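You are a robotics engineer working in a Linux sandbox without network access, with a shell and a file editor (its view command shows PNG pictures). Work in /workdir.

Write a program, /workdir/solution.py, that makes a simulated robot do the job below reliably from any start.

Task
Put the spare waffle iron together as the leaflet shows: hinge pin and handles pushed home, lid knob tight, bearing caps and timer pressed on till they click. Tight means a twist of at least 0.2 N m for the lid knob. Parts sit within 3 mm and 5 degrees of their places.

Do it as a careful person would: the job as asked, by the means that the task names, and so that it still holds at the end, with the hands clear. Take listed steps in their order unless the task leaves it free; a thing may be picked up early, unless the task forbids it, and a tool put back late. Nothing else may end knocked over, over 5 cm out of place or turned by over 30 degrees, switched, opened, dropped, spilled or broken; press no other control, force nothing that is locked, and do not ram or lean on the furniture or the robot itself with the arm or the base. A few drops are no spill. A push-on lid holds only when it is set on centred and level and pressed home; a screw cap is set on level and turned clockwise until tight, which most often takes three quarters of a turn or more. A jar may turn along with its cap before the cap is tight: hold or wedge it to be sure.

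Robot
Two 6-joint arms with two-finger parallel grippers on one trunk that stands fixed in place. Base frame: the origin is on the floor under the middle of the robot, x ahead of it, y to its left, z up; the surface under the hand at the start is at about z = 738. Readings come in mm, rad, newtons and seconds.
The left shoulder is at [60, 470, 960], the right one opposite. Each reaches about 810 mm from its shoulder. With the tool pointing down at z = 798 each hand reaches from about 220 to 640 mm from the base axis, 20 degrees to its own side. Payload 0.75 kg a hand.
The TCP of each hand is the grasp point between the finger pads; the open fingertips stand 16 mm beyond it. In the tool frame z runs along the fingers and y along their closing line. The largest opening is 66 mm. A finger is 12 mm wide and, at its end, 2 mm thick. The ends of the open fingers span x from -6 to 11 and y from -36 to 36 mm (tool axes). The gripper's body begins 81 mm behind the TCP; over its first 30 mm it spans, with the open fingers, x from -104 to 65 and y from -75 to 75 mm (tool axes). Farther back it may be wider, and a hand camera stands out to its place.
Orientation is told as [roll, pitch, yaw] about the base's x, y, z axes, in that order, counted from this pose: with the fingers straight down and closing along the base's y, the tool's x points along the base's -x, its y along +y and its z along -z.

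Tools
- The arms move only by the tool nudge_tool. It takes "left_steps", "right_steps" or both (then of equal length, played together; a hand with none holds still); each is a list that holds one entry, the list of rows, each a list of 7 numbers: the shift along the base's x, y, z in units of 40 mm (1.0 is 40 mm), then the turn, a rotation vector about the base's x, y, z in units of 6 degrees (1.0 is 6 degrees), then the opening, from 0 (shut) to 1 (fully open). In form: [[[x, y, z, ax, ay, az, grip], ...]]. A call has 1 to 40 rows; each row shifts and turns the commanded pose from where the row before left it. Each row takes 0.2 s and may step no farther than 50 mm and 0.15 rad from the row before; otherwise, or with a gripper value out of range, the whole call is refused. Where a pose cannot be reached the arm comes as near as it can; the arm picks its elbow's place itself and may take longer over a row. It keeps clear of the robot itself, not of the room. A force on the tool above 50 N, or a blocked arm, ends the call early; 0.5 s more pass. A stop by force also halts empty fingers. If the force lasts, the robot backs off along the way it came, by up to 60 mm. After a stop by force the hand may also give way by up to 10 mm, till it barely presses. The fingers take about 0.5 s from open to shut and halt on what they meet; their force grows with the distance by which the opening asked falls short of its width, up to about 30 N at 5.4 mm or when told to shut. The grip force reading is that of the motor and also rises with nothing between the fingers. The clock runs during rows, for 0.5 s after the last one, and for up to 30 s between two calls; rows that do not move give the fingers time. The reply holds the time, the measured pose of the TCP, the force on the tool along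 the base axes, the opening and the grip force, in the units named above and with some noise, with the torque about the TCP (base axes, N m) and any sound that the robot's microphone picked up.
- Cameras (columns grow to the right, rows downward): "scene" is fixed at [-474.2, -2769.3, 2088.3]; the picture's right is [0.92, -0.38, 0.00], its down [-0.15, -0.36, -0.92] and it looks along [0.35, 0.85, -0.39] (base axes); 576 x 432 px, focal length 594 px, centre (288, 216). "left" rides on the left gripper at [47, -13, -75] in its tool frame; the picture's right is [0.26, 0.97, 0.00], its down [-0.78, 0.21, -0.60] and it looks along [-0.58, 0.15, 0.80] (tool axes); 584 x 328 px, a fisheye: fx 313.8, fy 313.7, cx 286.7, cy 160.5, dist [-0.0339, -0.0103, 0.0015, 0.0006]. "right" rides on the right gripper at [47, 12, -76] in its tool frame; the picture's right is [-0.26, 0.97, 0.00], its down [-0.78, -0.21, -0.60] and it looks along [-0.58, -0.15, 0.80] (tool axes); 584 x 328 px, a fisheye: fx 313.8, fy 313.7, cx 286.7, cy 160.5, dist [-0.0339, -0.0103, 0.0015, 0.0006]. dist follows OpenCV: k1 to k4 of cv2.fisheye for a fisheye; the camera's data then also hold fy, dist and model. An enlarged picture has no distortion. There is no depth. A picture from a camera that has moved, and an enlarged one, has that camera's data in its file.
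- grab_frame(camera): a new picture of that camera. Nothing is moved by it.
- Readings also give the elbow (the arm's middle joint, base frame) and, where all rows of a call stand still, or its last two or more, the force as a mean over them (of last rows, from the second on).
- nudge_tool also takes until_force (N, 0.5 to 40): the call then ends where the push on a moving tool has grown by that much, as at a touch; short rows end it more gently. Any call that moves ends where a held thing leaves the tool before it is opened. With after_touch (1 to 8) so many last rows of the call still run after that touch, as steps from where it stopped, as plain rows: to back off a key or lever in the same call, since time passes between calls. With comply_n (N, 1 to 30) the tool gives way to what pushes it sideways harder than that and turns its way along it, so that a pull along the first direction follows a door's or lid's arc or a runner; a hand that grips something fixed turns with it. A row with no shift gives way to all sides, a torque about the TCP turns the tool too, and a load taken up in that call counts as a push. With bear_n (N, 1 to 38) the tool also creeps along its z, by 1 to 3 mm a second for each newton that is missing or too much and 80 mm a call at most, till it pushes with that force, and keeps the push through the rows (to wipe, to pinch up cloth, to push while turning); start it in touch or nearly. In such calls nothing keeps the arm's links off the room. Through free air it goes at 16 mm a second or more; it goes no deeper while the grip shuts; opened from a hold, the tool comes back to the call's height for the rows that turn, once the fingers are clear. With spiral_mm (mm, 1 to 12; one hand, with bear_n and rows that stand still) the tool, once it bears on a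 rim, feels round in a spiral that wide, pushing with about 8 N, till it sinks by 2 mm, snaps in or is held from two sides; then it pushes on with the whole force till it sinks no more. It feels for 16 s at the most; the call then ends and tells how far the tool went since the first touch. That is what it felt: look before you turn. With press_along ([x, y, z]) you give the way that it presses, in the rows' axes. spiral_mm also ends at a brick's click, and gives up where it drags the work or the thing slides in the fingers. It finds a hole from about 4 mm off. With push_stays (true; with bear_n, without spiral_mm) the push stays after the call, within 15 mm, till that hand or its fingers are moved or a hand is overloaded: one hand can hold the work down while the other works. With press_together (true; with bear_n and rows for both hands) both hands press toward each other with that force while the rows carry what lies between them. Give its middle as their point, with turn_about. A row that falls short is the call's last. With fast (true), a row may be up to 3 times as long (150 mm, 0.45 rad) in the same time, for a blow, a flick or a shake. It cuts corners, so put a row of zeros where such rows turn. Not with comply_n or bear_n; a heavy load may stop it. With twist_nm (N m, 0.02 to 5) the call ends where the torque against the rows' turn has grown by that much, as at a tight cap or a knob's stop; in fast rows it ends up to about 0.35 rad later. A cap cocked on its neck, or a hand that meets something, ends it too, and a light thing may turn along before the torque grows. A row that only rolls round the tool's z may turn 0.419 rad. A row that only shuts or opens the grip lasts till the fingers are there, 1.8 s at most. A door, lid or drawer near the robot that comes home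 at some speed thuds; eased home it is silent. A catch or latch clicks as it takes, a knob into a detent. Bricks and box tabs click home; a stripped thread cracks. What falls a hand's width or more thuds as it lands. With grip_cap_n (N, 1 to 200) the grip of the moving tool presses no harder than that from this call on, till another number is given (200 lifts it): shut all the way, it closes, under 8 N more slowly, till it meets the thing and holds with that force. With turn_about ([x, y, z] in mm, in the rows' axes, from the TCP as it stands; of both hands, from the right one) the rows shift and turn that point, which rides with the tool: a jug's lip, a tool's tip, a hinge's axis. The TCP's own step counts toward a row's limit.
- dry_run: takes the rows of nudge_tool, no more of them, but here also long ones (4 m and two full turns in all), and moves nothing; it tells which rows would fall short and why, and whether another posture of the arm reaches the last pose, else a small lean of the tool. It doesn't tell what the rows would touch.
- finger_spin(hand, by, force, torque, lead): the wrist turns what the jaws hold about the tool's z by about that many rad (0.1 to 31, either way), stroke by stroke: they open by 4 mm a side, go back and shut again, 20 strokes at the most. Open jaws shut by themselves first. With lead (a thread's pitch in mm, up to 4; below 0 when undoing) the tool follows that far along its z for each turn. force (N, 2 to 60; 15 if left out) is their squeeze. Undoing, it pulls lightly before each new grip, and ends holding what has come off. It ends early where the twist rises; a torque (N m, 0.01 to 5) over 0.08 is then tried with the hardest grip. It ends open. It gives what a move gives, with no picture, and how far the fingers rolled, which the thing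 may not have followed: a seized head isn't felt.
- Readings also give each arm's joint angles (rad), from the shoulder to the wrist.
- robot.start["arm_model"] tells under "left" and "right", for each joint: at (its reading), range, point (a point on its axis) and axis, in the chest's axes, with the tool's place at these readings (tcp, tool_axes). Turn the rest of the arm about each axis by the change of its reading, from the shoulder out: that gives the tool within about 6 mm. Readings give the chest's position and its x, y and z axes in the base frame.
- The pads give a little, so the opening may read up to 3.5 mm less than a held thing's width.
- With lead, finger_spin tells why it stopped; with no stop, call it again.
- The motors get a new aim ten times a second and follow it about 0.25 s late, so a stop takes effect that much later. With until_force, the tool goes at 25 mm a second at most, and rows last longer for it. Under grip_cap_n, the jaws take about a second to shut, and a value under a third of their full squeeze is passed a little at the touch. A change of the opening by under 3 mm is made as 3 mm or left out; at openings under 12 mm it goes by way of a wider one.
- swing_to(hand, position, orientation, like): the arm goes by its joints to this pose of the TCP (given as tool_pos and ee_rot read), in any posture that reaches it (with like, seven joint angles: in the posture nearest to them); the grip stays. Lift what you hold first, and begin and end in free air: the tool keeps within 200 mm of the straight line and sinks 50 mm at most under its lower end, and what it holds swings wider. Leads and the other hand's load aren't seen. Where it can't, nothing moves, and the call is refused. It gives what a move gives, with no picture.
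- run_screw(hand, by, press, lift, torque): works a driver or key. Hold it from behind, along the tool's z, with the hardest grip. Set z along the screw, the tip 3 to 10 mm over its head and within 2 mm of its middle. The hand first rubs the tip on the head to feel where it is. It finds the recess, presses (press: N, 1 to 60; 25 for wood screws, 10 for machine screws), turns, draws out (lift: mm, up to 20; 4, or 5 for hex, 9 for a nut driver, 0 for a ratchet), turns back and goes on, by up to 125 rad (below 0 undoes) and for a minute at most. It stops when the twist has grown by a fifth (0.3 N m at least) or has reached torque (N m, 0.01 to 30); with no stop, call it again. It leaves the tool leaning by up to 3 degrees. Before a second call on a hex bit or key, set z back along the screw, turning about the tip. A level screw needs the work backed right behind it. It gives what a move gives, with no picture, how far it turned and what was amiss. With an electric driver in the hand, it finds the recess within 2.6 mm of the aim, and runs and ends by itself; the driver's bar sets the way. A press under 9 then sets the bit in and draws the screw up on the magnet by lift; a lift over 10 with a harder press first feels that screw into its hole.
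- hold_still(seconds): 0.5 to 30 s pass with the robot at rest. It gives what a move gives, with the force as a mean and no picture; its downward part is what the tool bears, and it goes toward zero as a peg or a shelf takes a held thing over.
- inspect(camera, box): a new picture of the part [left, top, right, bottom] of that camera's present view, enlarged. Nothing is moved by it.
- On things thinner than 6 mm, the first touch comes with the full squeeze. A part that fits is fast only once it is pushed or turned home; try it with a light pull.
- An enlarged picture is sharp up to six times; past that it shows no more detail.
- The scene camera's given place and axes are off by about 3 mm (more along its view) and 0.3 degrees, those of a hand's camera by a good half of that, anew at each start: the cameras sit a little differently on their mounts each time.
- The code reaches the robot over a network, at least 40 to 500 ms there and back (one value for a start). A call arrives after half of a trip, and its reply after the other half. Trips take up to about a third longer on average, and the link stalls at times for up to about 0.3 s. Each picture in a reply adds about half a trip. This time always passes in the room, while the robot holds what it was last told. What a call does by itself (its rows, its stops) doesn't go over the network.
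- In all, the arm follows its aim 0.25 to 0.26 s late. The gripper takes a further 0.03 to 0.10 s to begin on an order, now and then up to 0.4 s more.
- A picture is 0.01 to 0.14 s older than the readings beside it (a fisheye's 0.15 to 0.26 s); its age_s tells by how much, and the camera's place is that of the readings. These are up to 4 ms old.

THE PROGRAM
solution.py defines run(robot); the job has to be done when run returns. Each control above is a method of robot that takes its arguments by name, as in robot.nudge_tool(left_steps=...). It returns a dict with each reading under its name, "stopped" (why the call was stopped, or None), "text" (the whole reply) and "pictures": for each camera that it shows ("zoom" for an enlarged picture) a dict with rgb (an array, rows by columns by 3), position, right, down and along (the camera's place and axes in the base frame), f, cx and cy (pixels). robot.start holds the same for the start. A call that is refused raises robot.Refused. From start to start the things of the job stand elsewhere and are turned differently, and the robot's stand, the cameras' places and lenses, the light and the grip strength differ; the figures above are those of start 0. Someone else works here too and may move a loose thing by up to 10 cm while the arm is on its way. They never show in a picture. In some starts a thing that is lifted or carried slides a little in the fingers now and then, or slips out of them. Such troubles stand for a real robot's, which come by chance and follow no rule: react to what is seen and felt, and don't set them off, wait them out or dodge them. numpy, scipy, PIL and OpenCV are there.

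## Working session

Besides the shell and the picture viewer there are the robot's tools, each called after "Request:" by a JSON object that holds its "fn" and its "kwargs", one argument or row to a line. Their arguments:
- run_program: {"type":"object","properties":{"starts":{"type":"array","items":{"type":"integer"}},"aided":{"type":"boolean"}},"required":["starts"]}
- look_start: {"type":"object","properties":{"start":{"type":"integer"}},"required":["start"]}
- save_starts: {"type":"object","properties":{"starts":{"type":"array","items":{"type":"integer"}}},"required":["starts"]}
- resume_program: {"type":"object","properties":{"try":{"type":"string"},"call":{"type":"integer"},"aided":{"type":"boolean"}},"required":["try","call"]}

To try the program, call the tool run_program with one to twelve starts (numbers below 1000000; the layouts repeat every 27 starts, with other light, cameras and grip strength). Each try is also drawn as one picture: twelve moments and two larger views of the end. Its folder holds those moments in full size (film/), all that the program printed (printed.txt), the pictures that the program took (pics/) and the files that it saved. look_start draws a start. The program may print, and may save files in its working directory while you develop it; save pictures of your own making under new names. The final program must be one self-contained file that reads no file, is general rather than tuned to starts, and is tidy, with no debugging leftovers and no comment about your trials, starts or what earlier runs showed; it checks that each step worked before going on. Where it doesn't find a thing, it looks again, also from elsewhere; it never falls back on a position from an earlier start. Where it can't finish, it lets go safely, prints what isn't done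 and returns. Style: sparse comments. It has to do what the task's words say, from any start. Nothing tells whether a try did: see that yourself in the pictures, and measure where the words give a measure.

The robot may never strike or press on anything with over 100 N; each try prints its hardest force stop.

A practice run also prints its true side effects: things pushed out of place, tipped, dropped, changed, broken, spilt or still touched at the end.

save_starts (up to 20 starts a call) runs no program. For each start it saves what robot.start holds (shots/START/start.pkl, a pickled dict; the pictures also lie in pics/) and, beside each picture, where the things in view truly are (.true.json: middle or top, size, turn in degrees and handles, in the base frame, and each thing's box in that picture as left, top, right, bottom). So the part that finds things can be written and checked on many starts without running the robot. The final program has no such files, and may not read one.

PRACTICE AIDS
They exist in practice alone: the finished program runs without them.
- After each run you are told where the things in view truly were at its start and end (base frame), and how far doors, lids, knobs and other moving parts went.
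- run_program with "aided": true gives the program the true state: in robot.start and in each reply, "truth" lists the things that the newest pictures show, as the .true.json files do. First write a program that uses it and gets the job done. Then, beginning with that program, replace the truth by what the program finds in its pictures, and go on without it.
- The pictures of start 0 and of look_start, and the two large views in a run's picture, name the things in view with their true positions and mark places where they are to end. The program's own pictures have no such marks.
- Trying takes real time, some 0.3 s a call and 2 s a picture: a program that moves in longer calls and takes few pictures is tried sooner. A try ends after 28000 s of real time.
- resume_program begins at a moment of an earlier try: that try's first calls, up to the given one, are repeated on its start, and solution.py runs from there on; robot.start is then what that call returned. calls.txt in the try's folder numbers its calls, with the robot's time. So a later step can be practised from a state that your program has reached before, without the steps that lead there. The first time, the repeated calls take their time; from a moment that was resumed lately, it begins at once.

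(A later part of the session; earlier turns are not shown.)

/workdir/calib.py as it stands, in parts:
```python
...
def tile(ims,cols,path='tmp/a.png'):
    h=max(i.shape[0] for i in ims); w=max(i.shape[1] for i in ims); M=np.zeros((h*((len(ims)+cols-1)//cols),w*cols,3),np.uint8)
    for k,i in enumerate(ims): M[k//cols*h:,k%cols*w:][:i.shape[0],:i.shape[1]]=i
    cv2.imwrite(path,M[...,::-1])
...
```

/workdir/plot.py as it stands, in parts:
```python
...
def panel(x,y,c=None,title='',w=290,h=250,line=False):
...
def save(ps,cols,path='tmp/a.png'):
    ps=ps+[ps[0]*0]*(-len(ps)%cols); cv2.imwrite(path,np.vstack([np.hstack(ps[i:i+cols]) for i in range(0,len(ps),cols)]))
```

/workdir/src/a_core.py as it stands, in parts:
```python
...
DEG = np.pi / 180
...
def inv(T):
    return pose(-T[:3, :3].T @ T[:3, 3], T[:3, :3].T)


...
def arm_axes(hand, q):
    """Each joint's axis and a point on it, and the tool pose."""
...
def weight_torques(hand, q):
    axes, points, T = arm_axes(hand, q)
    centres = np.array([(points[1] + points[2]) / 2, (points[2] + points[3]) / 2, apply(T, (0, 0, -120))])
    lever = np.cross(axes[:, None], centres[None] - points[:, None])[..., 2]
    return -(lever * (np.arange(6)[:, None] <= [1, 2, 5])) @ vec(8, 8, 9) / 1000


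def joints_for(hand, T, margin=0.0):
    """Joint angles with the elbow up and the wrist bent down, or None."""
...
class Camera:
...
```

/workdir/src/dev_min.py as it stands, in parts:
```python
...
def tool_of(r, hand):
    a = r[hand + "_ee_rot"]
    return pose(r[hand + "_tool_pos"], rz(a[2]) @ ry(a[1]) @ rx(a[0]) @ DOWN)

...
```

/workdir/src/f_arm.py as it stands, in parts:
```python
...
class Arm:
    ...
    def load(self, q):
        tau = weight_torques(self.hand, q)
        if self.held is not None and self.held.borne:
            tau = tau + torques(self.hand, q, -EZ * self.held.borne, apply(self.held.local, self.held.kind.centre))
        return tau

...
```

```bash
cd /workdir; cat > tmp/t.py <<'E'
exec(open('calib.py').read().split("if __name__")[0])
L=pickle.load(open('runs/011_start12/log.pkl','rb'))
for e in L:
    r=e['r']; T=tool_of(r,'right'); q=np.delete(r['right_joint angles'],2); qc=joints_for('right',e['cmd'])
    print('%-12s'%e['tag'],'t%.1f'%r['time'],T[:3,3],'cmd-read',e['cmd'][:3,3]-T[:3,3],'dq',(qc-q)/DEG,'F',r.get('right_mean force',r['right_contact_force']),r['right_moment'])
for e in L:
    if e['tag'] in('touch','bear10','bear30','spiral'): print(e['r']['text'][:700].split('left_tool_pos')[0]); 
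P=pickle.load(open('runs/011_start12/pics.pkl','rb'))
tile([cv2.resize((255*(p['pic']['rgb']/255.)**.6).astype(np.uint8),None,fx=.8,fy=.8) for p in P[::2]+P[1::2]],4)
E
rm -f tmp/a.png; python tmp/t.py | cut -c1-210
```

```text
sync         t37.9 [ 328.9 -379.8  826.9] cmd-read [ 1.1 -0.2  0.1] dq [-0.07 -0.16  0.24 -0.11 -0.45  0.04] F [1.8, 1.0, 4.9] [-0.12, 0.19, 0.06]
ref          t41.2 [ 329.4 -380.   856.2] cmd-read [0.6 0.  0.8] dq [-0.07 -0.35  0.22 -0.11 -0.24  0.04] F [0.74, 0.53, 4.5] [-0.15, 0.23, 0.07]
touch        t46.1 [ 329.1 -380.2  762.8] cmd-read [  0.9   0.2 -25.8] dq [-0.07  5.21 -0.13  0.11 -5.5   0.04] F [0.4, 0.2, 2.4] [0.13, -0.16, -0.04]
after touch  t49.4 [ 328.3 -380.4  795.6] cmd-read [ 0.8  0.2 -2.8] dq [-0.08  0.42  0.17  0.18 -0.9  -0.25] F [-0.68, 0.41, 3.84] [0.04, -0.04, -0.04]
ref          t53.7 [ 327.9 -380.6  856.7] cmd-read [2.1 0.6 0.3] dq [-0.07  0.05 -0.18  0.11 -0.24 -0.07] F [0.8, 0.49, 4.71] [-0.07, 0.3, -0.02]
near         t56.3 [ 329.3 -380.1  786.9] cmd-read [0.7 0.1 0.1] dq [-0.07 -0.22  0.21  0.11 -0.53 -0.07] F [1.36, 0.71, 4.49] [-0.07, 0.28, -0.04]
press        t57.6 [ 329.6 -380.2  783. ] cmd-read [0.4 0.2 1. ] dq [-0.07 -0.33  0.26  0.11 -0.24 -0.07] F [1.18, 0.74, 4.8] [-0.08, 0.3, 0.0]
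press        t58.9 [ 328.3 -380.5  779.8] cmd-read [1.7 0.5 1.2] dq [-0.07 -0.27  0.14  0.11 -0.41 -0.07] F [0.53, 0.47, 4.74] [-0.05, 0.27, 0.0]
press        t60.3 [ 328.3 -380.5  777. ] cmd-read [1.7 0.5 1. ] dq [-0.07 -0.38  0.18  0.11 -0.4  -0.07] F [-0.15, -0.15, 4.75] [-0.04, 0.26, 0.01]
press        t61.6 [ 328.6 -380.5  774.7] cmd-read [1.4 0.5 0.3] dq [-0.07 -0.19  0.22  0.11 -0.51 -0.07] F [0.24, -0.29, 4.2] [-0.09, 0.27, -0.01]
press        t63.0 [ 328.9 -380.3  771.5] cmd-read [1.1 0.3 0.5] dq [-0.07 -0.18  0.14  0.11 -0.44 -0.07] F [1.15, 0.41, 4.85] [-0.08, 0.27, -0.03]
press        t64.3 [ 328.9 -380.4  768.4] cmd-read [1.1 0.4 0.6] dq [-0.07 -0.27  0.16  0.11 -0.48 -0.07] F [0.95, 0.15, 4.71] [-0.06, 0.23, -0.02]
press        t65.6 [ 329.4 -380.2  764.9] cmd-read [0.6 0.2 1.1] dq [-0.07 -0.31  0.18  0.11 -0.29 -0.07] F [1.27, -0.04, 4.78] [-0.12, 0.27, 0.02]
press        t67.0 [ 329.1 -380.4  763.1] cmd-read [ 0.9  0.4 -0.1] dq [-0.07 -0.11  0.19  0.11 -0.56 -0.07] F [-0.54, -1.53, 9.93] [-0.03, 0.26, -0.06]
press        t68.3 [ 329.2 -380.5  763. ] cmd-read [ 0.8  0.5 -3. ] dq [ 0.04  0.49  0.19  0.11 -1.1  -0.07] F [-3.25, -2.24, 23.2] [-0.12, 0.36, -0.06]
press        t69.6 [ 329.4 -380.7  762.8] cmd-read [ 0.6  0.7 -5.8] dq [ 0.04  1.1   0.18  0.17 -1.48 -0.07] F [-6.56, -3.43, 39.46] [-0.14, 0.54, -0.01]
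release      t71.0 [ 329.2 -380.6  762.9] cmd-read [ 0.8  0.6 -1.9] dq [ 0.04  0.29  0.07  0.17 -0.67 -0.07] F [-4.79, -1.69, 22.26] [0.04, -0.13, 0.08]
release      t72.3 [ 329.  -380.5  763.1] cmd-read [1.  0.5 1.9] dq [-0.07 -0.51  0.07  0.17  0.02 -0.07] F [-0.78, -0.34, 4.79] [0.1, -0.28, 0.06]
release      t73.6 [ 326.4 -381.1  763.5] cmd-read [3.6 1.1 5.5] dq [-0.07 -1.31  0.16  0.17 -0.08 -0.07] F [3.35, 0.63, -6.72] [0.07, -0.24, 0.05]
release      t75.0 [ 325.9 -381.3  767. ] cmd-read [4.1 1.3 6. ] dq [-0.07 -1.29  0.13  0.17 -0.06 -0.07] F [4.52, 1.32, -8.48] [0.08, -0.26, 0.04]
release      t76.3 [ 325.8 -381.7  770.4] cmd-read [4.2 1.7 6.6] dq [-0.07 -1.39  0.08  0.17 -0.04 -0.07] F [4.83, 0.86, -8.39] [0.02, -0.3, 0.05]
release      t77.7 [ 325.8 -381.4  775.3] cmd-read [4.2 1.4 5.7] dq [-0.07 -1.13  0.03  0.11 -0.07 -0.07] F [5.13, 1.81, -7.9] [0.11, -0.27, 0.02]
release      t79.0 [ 325.1 -381.5  778.5] cmd-read [4.9 1.5 6.5] dq [-0.07 -1.21 -0.04  0.11 -0.03 -0.07] F [4.08, 1.11, -8.47] [0.07, -0.33, 0.06]
release      t80.3 [ 325.1 -381.7  782.5] cmd-read [4.9 1.7 6.5] dq [-0.07 -1.28 -0.12  0.11  0.12 -0.07] F [4.86, 1.54, -8.09] [0.07, -0.26, 0.03]
release      t81.7 [ 324.4 -381.9  785.9] cmd-read [5.6 1.9 7.1] dq [-0.07 -1.35 -0.22  0.11  0.16 -0.07] F [3.09, 0.84, -7.93] [0.07, -0.27, 0.06]
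release      t83.0 [ 323.4 -382.1  790.1] cmd-read [6.6 2.1 6.9] dq [-0.07 -1.29 -0.32  0.11 -0.02 -0.07] F [2.29, 0.65, -8.13] [0.08, -0.31, 0.07]
ref          t88.6 [ 328.9 -380.5  856.3] cmd-read [1.1 0.5 0.7] dq [-0.07 -0.17  0.05  0.11 -0.24 -0.07] F [1.06, 0.43, 4.54] [-0.11, 0.21, 0.07]
near         t91.2 [ 328.3 -380.5  787.1] cmd-read [ 1.7  0.5 -0.1] dq [-0.07  0.01  0.03  0.11 -0.41 -0.07] F [1.16, 0.67, 4.39] [-0.14, 0.25, 0.01]
bear10       t94.9 [ 328.5 -380.5  763. ] cmd-read [ 1.5  0.5 24. ] dq [ 0.04 -4.68 -0.25  0.11  4.69 -0.07] F [-0.15, 0.26, 10.32] [-0.11, 0.33, 0.0]
bear30       t98.6 [ 328.7 -380.7  762.8] cmd-read [ 1.3  0.7 24.2] dq [ 0.04 -4.68 -0.37  0.11  4.97  0.04] F [-6.87, -2.92, 35.06] [-0.16, 0.66, 0.07]
still        t100.0 [ 328.7 -380.7  762.8] cmd-read [ 1.3  0.7 24.2] dq [ 0.04 -4.68 -0.37  0.11  4.97  0.04] F [-7.26, -3.22, 36.62] [-0.15, 0.66, 0.04]
after bear   t103.2 [ 328.  -381.1  786.7] cmd-read [0.7 0.4 6.1] dq [ 0.04 -1.2  -0.01 -0.02  0.98  0.15] F [1.35, 0.24, 4.35] [-0.09, 0.27, 0.0]
ref          t107.6 [ 328.9 -380.9  856.3] cmd-read [1.1 0.9 0.7] dq [ 0.04 -0.17  0.11  0.11 -0.24  0.04] F [0.94, -0.01, 4.5] [-0.12, 0.3, 0.0]
near         t110.2 [ 328.8 -380.8  787. ] cmd-read [1.2 0.8 0. ] dq [ 0.04 -0.1   0.15  0.11 -0.41  0.04] F [1.66, 0.24, 4.71] [-0.12, 0.25, 0.01]
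spiral       t129.3 [ 327.8 -380.2  762.8] cmd-read [ 2.2  0.2 24.2] dq [-0.24 -4.8  -0.2   0.52  4.28 -1.39] F [-0.43, -2.27, 12.46] [-0.23, 0.35, 0.01]
after spiral t132.6 [ 328.  -376.4  789.1] cmd-read [-0.2 -3.8  3.7] dq [-0.61 -0.93  0.23 -0.23  0.73  0.35] F [0.62, 0.1, 4.66] [-0.13, 0.27, 0.04]
sync         t138.1 [ 558.5 -364.   824.4] cmd-read [ 1.5 -1.   2.6] dq [-0.12 -0.56  0.39  0.11 -0.54 -0.06] F [1.5, 0.9, 3.2] [-0.06, 0.2, 0.01]
ref          t141.3 [ 558.1 -364.3  854.1] cmd-read [ 1.9 -0.7  2.9] dq [-0.12 -0.41  0.21  0.11 -0.51 -0.06] F [1.12, 0.73, 4.06] [-0.06, 0.28, -0.03]
touch        t145.5 [ 557.6 -364.5  783. ] cmd-read [  2.4  -0.5 -46. ] dq [-0.23  5.1   0.09  0.29 -5.67 -0.12] F [7.3, 1.8, -0.3] [0.03, 0.29, -0.01]
after touch  t148.8 [ 561.2 -362.7  819.4] cmd-read [-3.6 -1.8 -6.4] dq [-0.05  0.14  1.01 -0.08 -0.55  0.21] F [1.31, 0.38, 3.83] [-0.15, 0.26, 0.04]
ref          t153.0 [ 557.5 -364.2  853. ] cmd-read [ 2.5 -0.8  4. ] dq [-0.12 -0.41 -0.13  0.11 -0.17 -0.06] F [1.37, 0.69, 3.97] [-0.06, 0.27, 0.0]
near         t155.5 [ 557.3 -364.4  784. ] cmd-read [ 2.7 -0.6  3. ] dq [-0.12 -0.25 -0.2   0.11 -0.03 -0.12] F [1.38, 0.11, 3.7] [-0.07, 0.26, 0.03]
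press        t156.9 [ 557.3 -364.5  783.2] cmd-read [ 2.7 -0.5  0.8] dq [-0.12 -0.05 -0.21  0.11 -0.22 -0.12] F [0.59, -0.25, 7.13] [-0.06, 0.34, -0.03]
press        t158.2 [ 557.4 -364.5  783.1] cmd-read [ 2.6 -0.5 -2.1] dq [-0.12  0.26 -0.16  0.11 -0.58 -0.12] F [-7.84, -1.75, 12.32] [-0.03, 0.37, -0.01]
press        t159.5 [ 557.6 -364.5  783. ] cmd-read [ 2.4 -0.5 -5. ] dq [-0.12  0.58 -0.12  0.11 -0.82 -0.12] F [-11.06, -2.53, 15.82] [-0.06, 0.36, -0.01]
press        t160.9 [ 558.  -364.5  782.5] cmd-read [ 2.  -0.5 -7.5] dq [-0.12  0.9  -0.09  0.11 -1.06 -0.12] F [-15.14, -3.28, 21.47] [-0.05, 0.44, 0.0]
press        t162.2 [ 558.4 -364.4  782.5] cmd-read [  1.6  -0.6 -10.5] dq [-0.12  1.22 -0.06  0.11 -1.35 -0.12] F [-12.37, -2.61, 25.07] [-0.06, 0.51, -0.01]
press        t163.5 [ 558.6 -364.5  782.6] cmd-read [  1.4  -0.5 -13.6] dq [-0.12  1.55 -0.04  0.11 -1.59 -0.12] F [-19.01, -3.87, 28.62] [-0.05, 0.18, -0.06]
press        t164.9 [ 559.1 -364.4  782.5] cmd-read [  0.9  -0.6 -16.5] dq [-0.12  1.76 -0.02  0.11 -1.82 -0.06] F [-19.76, -4.24, 31.8] [-0.05, 0.54, -0.02]
press        t166.2 [ 559.5 -364.2  782.4] cmd-read [  0.5  -0.8 -19.4] dq [-0.12  2.09 -0.02  0.11 -1.98 -0.06] F [-25.29, -5.23, 34.13] [-0.1, 0.58, 0.0]
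release      t167.6 [ 559.8 -364.2  782.5] cmd-read [  0.2  -0.8 -15.5] dq [-0.12  1.65  0.03  0.11 -1.53 -0.06] F [-19.36, -3.97, 30.43] [-0.13, 0.42, 0.0]
release      t168.9 [ 560.  -364.1  782.6] cmd-read [  0.   -0.9 -11.6] dq [-0.12  1.21  0.    0.11 -1.07 -0.06] F [-18.24, -3.89, 24.49] [-0.08, 0.15, 0.03]
release      t170.2 [ 560.1 -364.   782.6] cmd-read [-0.1 -1.  -7.6] dq [-0.12  0.78  0.08  0.11 -0.66 -0.06] F [-14.38, -2.38, 18.25] [-0.04, -0.16, 0.04]
release      t171.6 [ 560.1 -364.   782.7] cmd-read [-0.1 -1.  -3.7] dq [-0.12  0.36  0.15  0.11 -0.3  -0.06] F [-11.11, -2.04, 12.93] [0.0, -0.23, 0.03]
release      t172.9 [ 560.  -364.1  782.9] cmd-read [ 0.  -0.9  0.1] dq [-0.12 -0.06  0.09  0.11  0.06 -0.06] F [-7.61, -1.54, 7.44] [0.1, -0.31, 0.01]
release      t174.2 [ 558.8 -365.3  783.1] cmd-read [1.2 0.3 3.9] dq [-0.06 -0.53  0.14  0.11 -0.03  0.06] F [-5.53, -1.25, 3.38] [0.03, -0.27, 0.01]
release      t175.6 [ 557.5 -365.4  783.2] cmd-read [2.5 0.4 7.8] dq [-0.06 -0.94  0.06  0.11  0.06  0.06] F [-3.56, -0.62, 0.81] [0.04, -0.27, 0.02]
release      t176.9 [ 555.7 -365.7  783.1] cmd-read [ 4.3  0.7 11.9] dq [-0.06 -1.34 -0.03  0.11  0.03  0.06] F [0.3, -0.17, -1.33] [0.06, -0.21, -0.01]
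release      t178.2 [ 554.1 -366.2  783.3] cmd-read [ 5.9  1.2 15.7] dq [-0.06 -1.74 -0.13  0.11  0.01  0.06] F [1.41, 0.25, -2.94] [0.06, -0.31, 0.03]
release      t179.6 [ 551.9 -366.5  783.5] cmd-read [ 8.1  1.5 19.5] dq [-0.06 -2.13 -0.19  0.11 -0.06  0.06] F [3.3, 0.39, -6.23] [0.02, -0.28, 0.01]
ref          t185.2 [ 559.3 -364.9  854.4] cmd-read [ 0.7 -0.1  2.6] dq [-0.06 -0.58  0.61  0.11 -0.57  0.06] F [0.97, 0.21, 3.72] [-0.07, 0.26, 0.01]
near         t187.8 [ 557.7 -365.2  783.7] cmd-read [2.3 0.2 3.3] dq [-0.06 -0.53  0.2   0.11 -0.43  0.06] F [-0.11, 0.11, 3.92] [-0.06, 0.28, 0.0]
bear10       t191.5 [ 561.2 -365.3  779.7] cmd-read [-1.2  0.3  7.3] dq [ 0.06 -0.93  0.2  -0.11  0.83  1.26] F [-2.96, -1.27, 11.83] [0.85, -0.3, 0.32]
bear30       t195.2 [ 570.8 -364.9  778. ] cmd-read [-10.8  -0.1   9. ] dq [ 0.34 -1.28  0.43 -0.57  3.46  4.98] F [-21.07, -7.1, 31.79] [2.61, -1.05, 1.11]
still        t196.6 [ 571.  -364.8  778. ] cmd-read [-11.   -0.2   9. ] dq [ 0.34 -1.28  0.43 -0.57  3.52  5.04] F [-21.64, -7.65, 36.75] [2.74, -1.1, 1.17]
after bear   t199.8 [ 559.4 -366.3  780. ] cmd-read [11.6  1.5 28. ] dq [-0.23 -2.57 -1.21  0.42  0.93 -4.23] F [-0.86, -0.67, 9.32] [0.53, 0.02, 0.14]
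ref          t204.2 [ 558.8 -366.3  854.5] cmd-read [1.2 1.3 2.5] dq [ 0.17 -0.47  0.27  0.   -0.51 -0.06] F [1.1, 0.19, 4.02] [0.02, 0.32, -0.05]
near         t206.7 [ 557.4 -366.4  783.7] cmd-read [2.6 1.4 3.3] dq [ 0.17 -0.36 -0.2   0.   -0.26 -0.06] F [0.91, 0.3, 3.94] [0.05, 0.3, -0.07]
spiral       t224.2 [ 556.3 -366.5  778.6] cmd-read [3.7 1.5 8.4] dq [ 0.34  0.55 -3.07 -0.8   3.86 -1.32] F [1.3, 0.43, 11.04] [0.54, 0.39, -0.24]
after spiral t227.5 [ 548.1 -374.4  799.1] cmd-read [8.2 7.9 9.5] dq [ 0.54 -0.58 -0.99  0.59 -0.52  1.91] F [1.21, 0.62, 4.15] [0.03, 0.29, -0.05]
time: 46.1

time: 94.9

time: 98.6

time: 129.3

time: 145.5

time: 191.5

time: 195.2

time: 224.2
```

View /workdir/tmp/a.png

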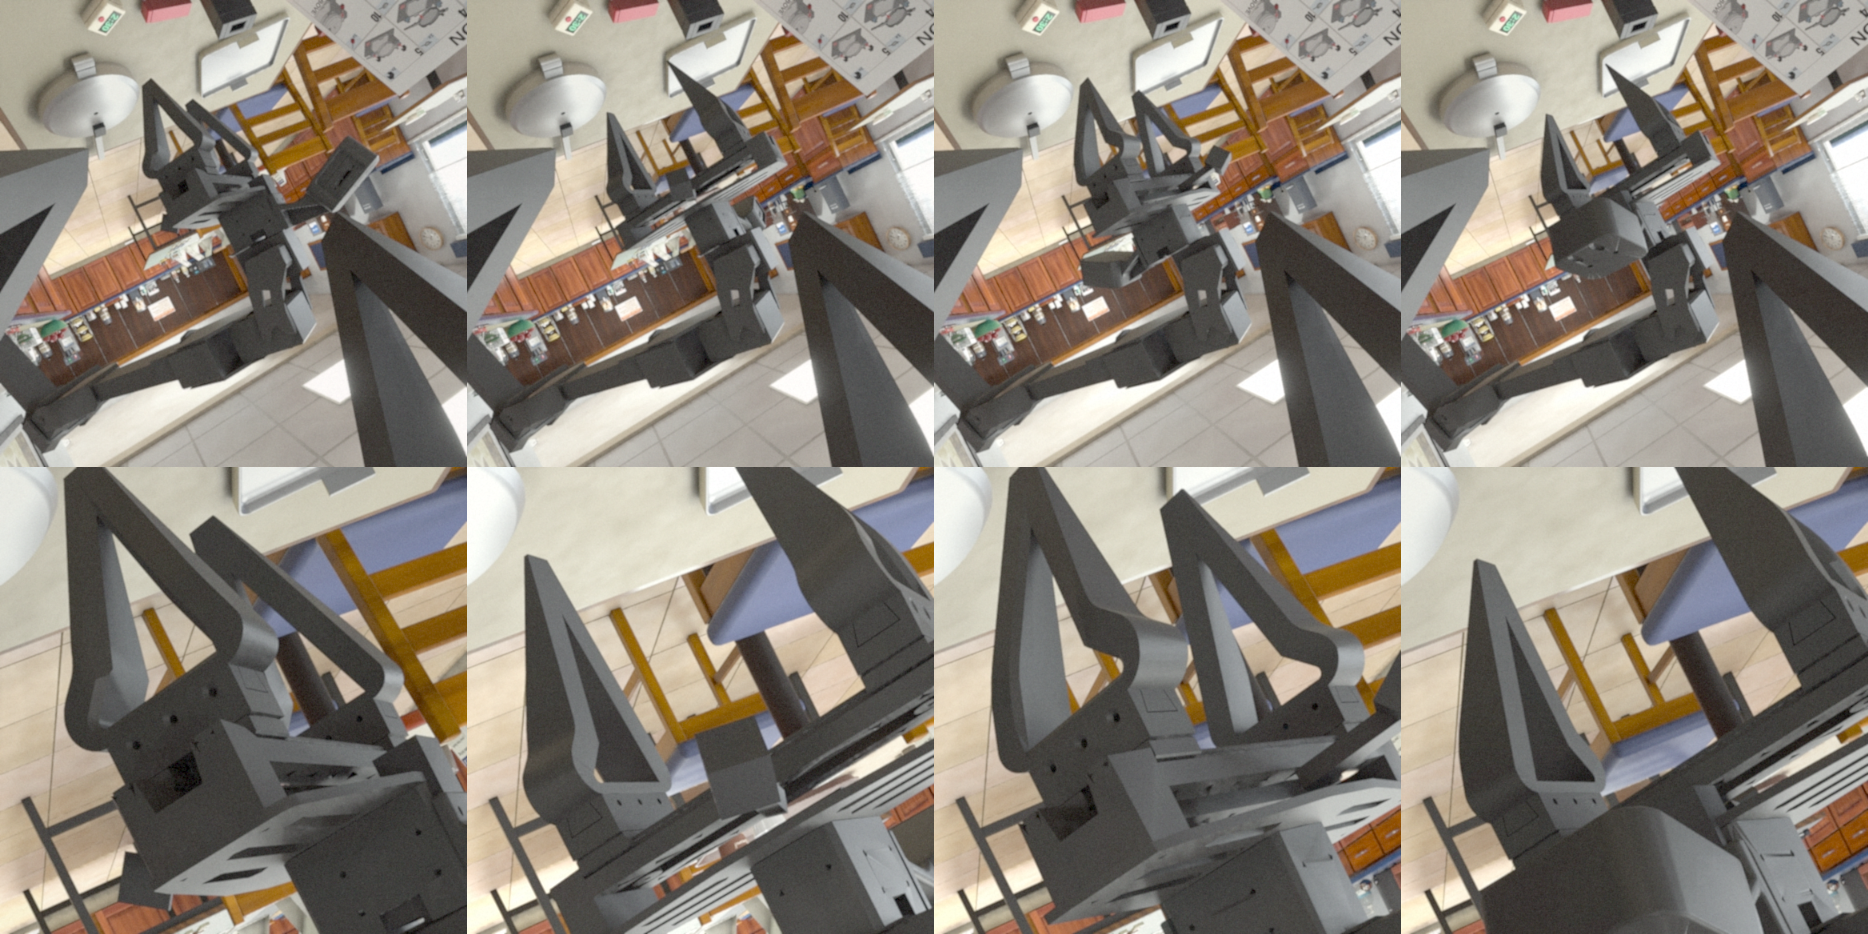

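```bash
cd /workdir; cat exp6.py; cat > tmp/t.py <<'E'
exec(open('calib.py').read().split("if __name__")[0])
from plot import *
def jt(h,q,r):
    axes,points,T=arm_axes(h,q); F=np.array(r.get(h+'_mean force',r[h+'_contact_force'])); M=np.array(r[h+'_moment'])
    return np.cross(axes,T[:3,3]-points)@F/1000+axes@M
rows=[]
for s in (3,7,12):
    L=pickle.load(open(f'runs/008_start{s}/log.pkl','rb'))
    for e in L:
        if e['tag'] in('pose','small'):
            h=e['hand']; q=joints_for(h,tool_of(e['r'],h)); qc=joints_for(h,e['cmd'])
            if q is None or qc is None: continue
            rows.append((s*2+(h=='left'),q,qc-q,jt(h,q,e['r']),weight_torques(h,q)))
L=pickle.load(open('runs/011_start12/log.pkl','rb'))
for e in L:
    if e['tag'] in('ref','near','press','release','sync'):
        h='right'; q=joints_for(h,tool_of(e['r'],h)); qc=joints_for(h,e['cmd']); rows.append((0,q,qc-q,jt(h,q,e['r']),weight_torques(h,q)))
g=np.array([r[0] for r in rows]); Q,D,TAU,G=[np.array([r[k] for r in rows]) for k in (1,2,3,4)]
ps=[panel(TAU[:,j],D[:,j]/DEG,g,'dq%d vs tau'%j) for j in range(6)]
for k in np.unique(g):
    m=g==k; out=[]
    for j in range(6):
        A=np.c_[TAU[m,j],G[m,j],np.ones(m.sum())]; c=np.linalg.lstsq(A,D[m,j]/DEG,rcond=None)[0]
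        out.append('%5.2f %5.2f %5.2f (%.2f)'%(*c,np.std(A@c-D[m,j]/DEG)))
    print(k,' | '.join(out))
m=g>0
ps+=[panel(G[m,j] if j in(1,2,4) else Q[m,j],TAU[m,j],g[m],'tau%d vs grav'%j) for j in range(6)]
save(ps,6)
E
rm -f tmp/a.png; python tmp/t.py
```

```text
def run(robot):
    d = Dev(robot); LOG = []; out = open("out.txt", "w")
    h = "right"
    def note(tag, r):
        LOG.append(dict(tag=tag, cmd=d.cmd[h].copy(), r={k:v for k,v in r.items() if k not in ("pictures","truth")}))
    print(robot.dry_run(right_steps=[[[0,0,0,0,0,0,1]]]), file=out)
    print(robot.dry_run(right_steps=[[[20,0,0,0,0,0,1]]]), file=out)
    for p, pitch in (((470,-260,880), 0.0), ((560,-80,900), -0.5)):
        r = robot.swing_to(hand=h, position=list(p), orientation=[0, pitch, 0.3]); d.r = r
        print(r["text"], file=out)
        d.cmd[h] = pose(p, rz(0.3) @ ry(pitch) @ DOWN); note("swing", r)
        for k in range(3): note("hold", robot.hold_still(seconds=2))
        note("zero", d.rows(h, [d.cmd[h]]))
        q0 = joints_for(h, d.cmd[h])
        for j in range(6):
            st = (0.1, 0.3, 0.3, 0.2, 0.2, 0.2)[j]
            for k in list(range(1,7)) + list(range(5,-7,-1)) + list(range(-5,7)) + [0]:
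                note("j%d" % j, d.rows(h, [forward(h, q0 + np.eye(6)[j]*k*st*DEG)]))
    pickle.dump(LOG, open("log.pkl", "wb"))
0 -0.18  0.00 -0.06 (0.06) | -0.25 -0.07 -0.28 (0.24) | -0.04 -0.05  0.02 (0.17) | -0.43 106.84  0.03 (0.05) | -0.28  5.36 -0.17 (0.24) |  0.46  0.00 -0.10 (0.09)
6 -0.08  0.00  0.07 (0.30) |  0.02  0.03 -0.63 (0.64) | -0.09 -1.48  5.60 (0.59) |  1.38 -0.06 -0.28 (0.73) |  0.02  1.37 -0.46 (0.58) |  0.13 -0.00  0.17 (0.59)
7  0.00  0.00  0.04 (0.47) | -0.07  0.01 -0.44 (0.71) | -0.05  0.48 -1.15 (1.12) |  0.50 -8.11 -0.49 (0.95) | -0.06  0.52 -1.21 (1.27) |  2.03  0.00  0.24 (1.30)
14 -0.26  0.00  0.13 (0.41) |  0.03 -0.14  0.24 (0.84) | -0.08 -0.37  1.89 (1.13) | -1.13  0.97 -0.49 (0.96) |  0.05 -0.33 -0.95 (1.11) | -2.76  0.00  0.37 (1.06)
15 -0.01  0.00  0.10 (0.30) | -0.06 -0.22  1.01 (0.86) | -0.11  1.55 -5.38 (1.07) |  0.68 -0.04 -0.69 (1.06) |  0.04 -2.71 -0.80 (1.27) |  5.33  0.00  0.39 (1.03)
24 -0.03  0.00  0.18 (0.36) |  0.06 -0.04 -0.16 (0.70) | -0.09  0.31 -1.12 (0.56) |  0.68 -0.01 -0.44 (0.75) |  0.03 -0.38 -0.31 (0.62) |  1.84  0.00  0.17 (0.59)
25 -0.09  0.00  0.26 (0.31) |  0.03 -0.29  1.48 (0.92) | -0.08  1.13 -3.45 (1.12) | -0.28 -2.83 -1.06 (1.00) |  0.01  0.04 -1.34 (1.19) |  0.31  0.00  0.79 (1.20)
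```

View /workdir/tmp/a.png

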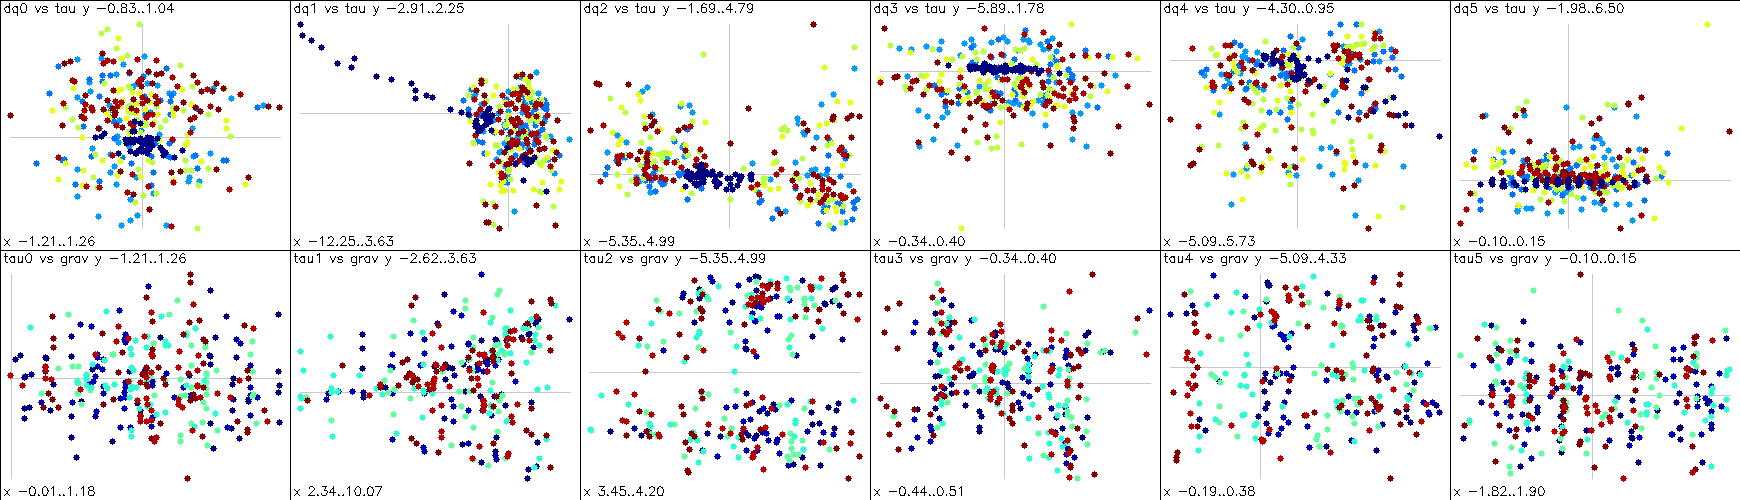

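```bash
cd /workdir; cat > tmp/t.py <<'E'
exec(open('calib.py').read().split("if __name__")[0])
P=pickle.load(open('runs/011_start12/pics.pkl','rb'))
print(P[0]['r'].keys(), {k:v for k,v in P[0]['pic'].items() if k!='rgb'}); print(P[0]['r']['text'][:300])
ims=[]
for s in (0,2,5,9,13,14,16,18,20,22,24,26):
    d=pickle.load(open(f'shots/{s}/start.pkl','rb')); ims.append(d['pictures']['right']['rgb'])
tile(ims,3)
E
rm -f tmp/a.png; python tmp/t.py
```

```text
dict_keys(['stopped', 'text', '1.46 times; it has an f, cx and cy of its own']) {'position': array([ 289.9,  174.7, 1127.5]), 'right': array([0.87, 0.24, 0.43]), 'down': array([-0.4 , -0.14,  0.9 ]), 'along': array([ 0.27, -0.96, -0.02]), 'f': 458.2, 'cx': 274.7, 'cy': 333.5, 'age_s': 0.199}
1.46 times; it has an f, cx and cy of its own
```

View /workdir/tmp/a.png

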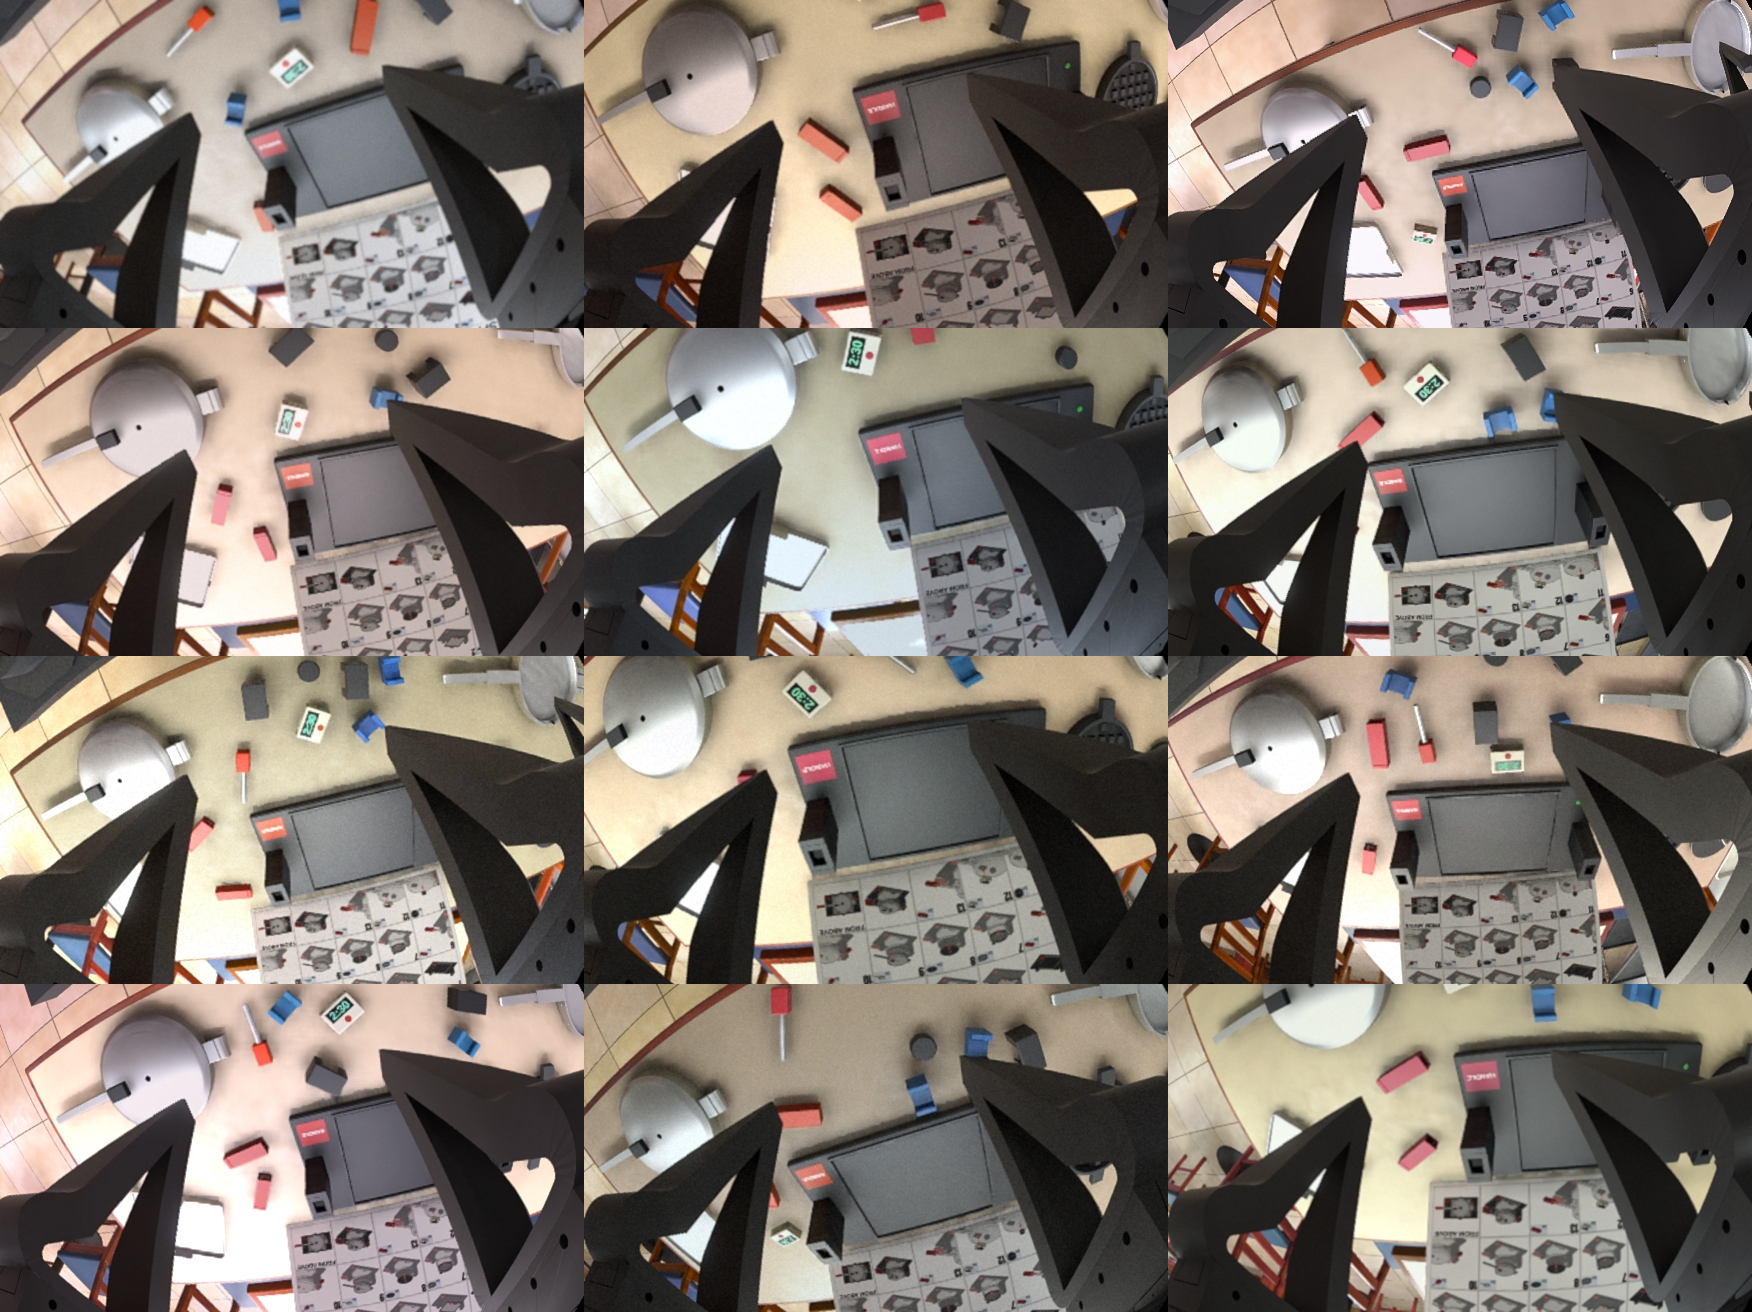

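```bash
cd /workdir; cat > tmp/t.py <<'E'
exec(open('calib.py').read().split("if __name__")[0])
np.set_printoptions(precision=4)
P=pickle.load(open('runs/011_start12/pics.pkl','rb'))
for p in P[:4]:
    print((inv(tool_of(p['r2'],'left'))@Camera(p['pic']).T)[:3].ravel(), p['pic']['f'],p['pic']['cx'],p['pic']['cy'])
d=pickle.load(open('shots/12/start.pkl','rb'))
print((inv(tool_of(d,'left'))@Camera(d['pictures']['left']).T)[:3].ravel())
L=pickle.load(open('runs/008_start12/log.pkl','rb'))
for e in L:
    if e['tag']=='tip': print((inv(tool_of(e['r'],e['hand']))@Camera(e['pic']).T)[:3].ravel(), e['pic']['f'],e['pic']['cx'],e['pic']['cy'])
import json
print(open('runs/011_start12/calls.txt').read()[:1200])
E
python tmp/t.py; cat fing.py
```

```text
[  0.2555  -0.7754  -0.5775  47.1423   0.9668   0.2058   0.1515 -13.0204   0.0014  -0.597    0.8022 -76.4613] 458.2 274.7 333.5
[  0.2555  -0.7754  -0.5775  47.1423   0.9668   0.2058   0.1515 -13.0204   0.0014  -0.597    0.8022 -76.4613] 1339.3 365.7 676.0
[  0.2555  -0.7753  -0.5776  47.1423   0.9668   0.2059   0.1513 -13.0204   0.0016  -0.5971   0.8022 -76.4613] 458.2 274.7 333.5
[  0.2555  -0.7753  -0.5776  47.1423   0.9668   0.2059   0.1513 -13.0204   0.0016  -0.5971   0.8022 -76.4613] 1339.3 365.7 676.0
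[  0.2539  -0.7758  -0.5777  47.2636   0.9672   0.2037   0.1515 -12.8733   0.0001  -0.5972   0.8021 -76.7377]
[  0.2543  -0.776   -0.5771  47.1612   0.9671   0.2052   0.1502 -12.9085   0.0019  -0.5963   0.8027 -76.4634] 655.8 289.6 353.5
[  0.2543  -0.776   -0.5771  47.1612   0.9671   0.2052   0.1502 -12.9085   0.0019  -0.5963   0.8027 -76.4634] 655.8 289.6 353.5
[ -0.2585  -0.7759  -0.5755  46.4719   0.966   -0.2066  -0.1553  12.897    0.0015  -0.5961   0.8029 -74.2176] 630.8 297.7 345.5
[ -0.2585  -0.7759  -0.5755  46.4719   0.966   -0.2066  -0.1553  12.897    0.0015  -0.5961   0.8029 -74.2176] 630.8 297.7 345.5
1 1.4 s swing_to
2 2.9 s swing_to
3 7.4 s nudge_tool
4 8.6 s nudge_tool
5 8.8 s inspect
6 9.1 s inspect
7 13.0 s nudge_tool
8 13.2 s inspect
9 13.6 s inspect
10 17.1 s nudge_tool
11 17.3 s inspect
12 17.6 s inspect
13 26.4 s nudge_tool
14 26.6 s inspect
15 27.0 s inspect
16 31.7 s nudge_tool
17 36.4 s nudge_tool
18 37.9 s swing_to
19 39.5 s nudge_tool
20 41.2 s nudge_tool
21 46.1 s nudge_tool
22 47.7 s nudge_tool
23 49.4 s nudge_tool
24 50.5 s swing_to
25 52.0 s nudge_tool
26 53.7 s nudge_tool
27 56.3 s nudge_tool
28 57.6 s nudge_tool
29 58.9 s nudge_tool
30 60.3 s nudge_tool
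31 61.6 s nudge_tool
32 63.0 s nudge_tool
33 64.3 s nudge_tool
34 65.6 s nudge_tool
35 67.0 s nudge_tool
36 68.3 s nudge_tool
37 69.6 s nudge_tool
38 71.0 s nudge_tool
39 72.3 s nudge_tool
40 73.6 s nudge_tool
41 75.0 s nudge_tool
42 76.3 s nudge_tool
43 77.7 s nudge_tool
44 79.0 s nudge_tool
45 80.3 s nudge_tool
46 81.7 s nudge_tool
47 83.0 s nudge_tool
48 84.3 s nudge_tool
49 85.3 s swing_to
50 86.9 s nudge_tool
51 88.6 s nudge_tool
52 91.2 s nudge_tool
53 94.9 s nudge_tool
54 98.6 s nudge_tool
55 100.0 s nudge_tool
56 101.5 s nudge_tool
57 103.2 s nudge_tool
58 104.3 s swing_to
59 105.9 s nudge_tool
60 107.
from calib import *
P=dict(xa=5.5,xb=-3.5,zt=16.,t=2.,xc=-13.,yc=0.,xd=14.,yd=0.,td=16.,xe=14.,y0=0.)
def finger(p,s):
    f=Shape(1.5); f.count=lambda l:24
    v=lambda x,y,z:(x,s*y,z)
    A,B,A2=v(p['xa'],p['y0'],p['zt']),v(p['xb'],p['y0'],p['zt']),v(p['xa'],p['y0']+p['t'],p['zt'])
    f.line(A,B,v(0,-1,0),EZ); f.line(B,v(p['xc'],p['yc'],-45),v(0,-1,0),(-1,0,.15)); f.line(A,v(p['xd'],p['yd'],-22),v(0,-1,0),(1,0,.25)); f.line(A2,v(p['xe'],p['td'],-22),v(0,1,.4),(1,0,.25))
    return f.done()
PICS=[]
for s in (3,7,12):
    for e in pickle.load(open(f'runs/008_start{s}/log.pkl','rb')):
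        if e['tag'] in ('finger','tip') and e['grip']>0.1:
            v=View(e['pic']); PICS.append((v,(s,e['hand']),inv(tool_of(e['r'],e['hand']))@v.cam.T,e['r'][e['hand']+'_gripper_width']))
K=sorted({p[1] for p in PICS}); X={k:np.zeros(6) for k in K}; keys=[k for k in P if k not in ('zt',)]; N=len(keys)+6*len(K)
for reach,bl in [(12,5)]*4+[(8,3)]*4+[(5,1.5)]*6+[(3,1)]*8:
    H=np.eye(N)*1e-2; g=np.zeros(N); ims=[]; st=[]
    for j,k in enumerate(K):
        i=len(keys)+6*j; w=1/np.r_[[1.]*3,[.1*DEG]*3]**2*5; H[i:i+6,i:i+6]+=np.diag(w); g[i:i+6]-=w*X[k]
    F={s:finger(P,s) for s in (-1,1)}; D={(s,k):finger({**P,k:P[k]+1},s).P-F[s].P for s in F for k in keys}
    for v,k,m,w in PICS:
        tr=[]
        for s in F:
            C=inv(twist(m,X[k]))@pose((0,s*w/2,0)); t=Trace(v,F[s],C); z=v.cam.f[0]/313; t.search(int(reach*z)); d,u=t.pull(C,bl*z**.7); S=t.slopes(C); tr.append(t)
            J=np.zeros((len(d),N)); i=len(keys)+6*K.index(k); J[:,i:i+6]=-S@adj(inv(C))
            for j,n in enumerate(keys): J[:,j]=(D[s,n][t.index]*S[:,:3]).sum(1)
            H+=(J.T*u)@J; g+=(J.T*u)@d; st.append(d[u>.5])
        if v.size[1]>500: ims.append(overlay(v,tr,k=1,gam=.5))
    x=np.linalg.solve(H,g)
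    for j,n in enumerate(keys): P[n]+=x[j]
    for j,k in enumerate(K): X[k]+=x[len(keys)+6*j:][:6]
print({k:round(v,2) for k,v in P.items()},np.concatenate(st).std())
for k in K:
    m=[p[2] for p in PICS if p[1]==k][0]; print(k,m[:3,3],twist(m,X[k])[:3,3],X[k][3:]/DEG,rotvec(m[:3,:3])/DEG)
tile(ims,3)
```

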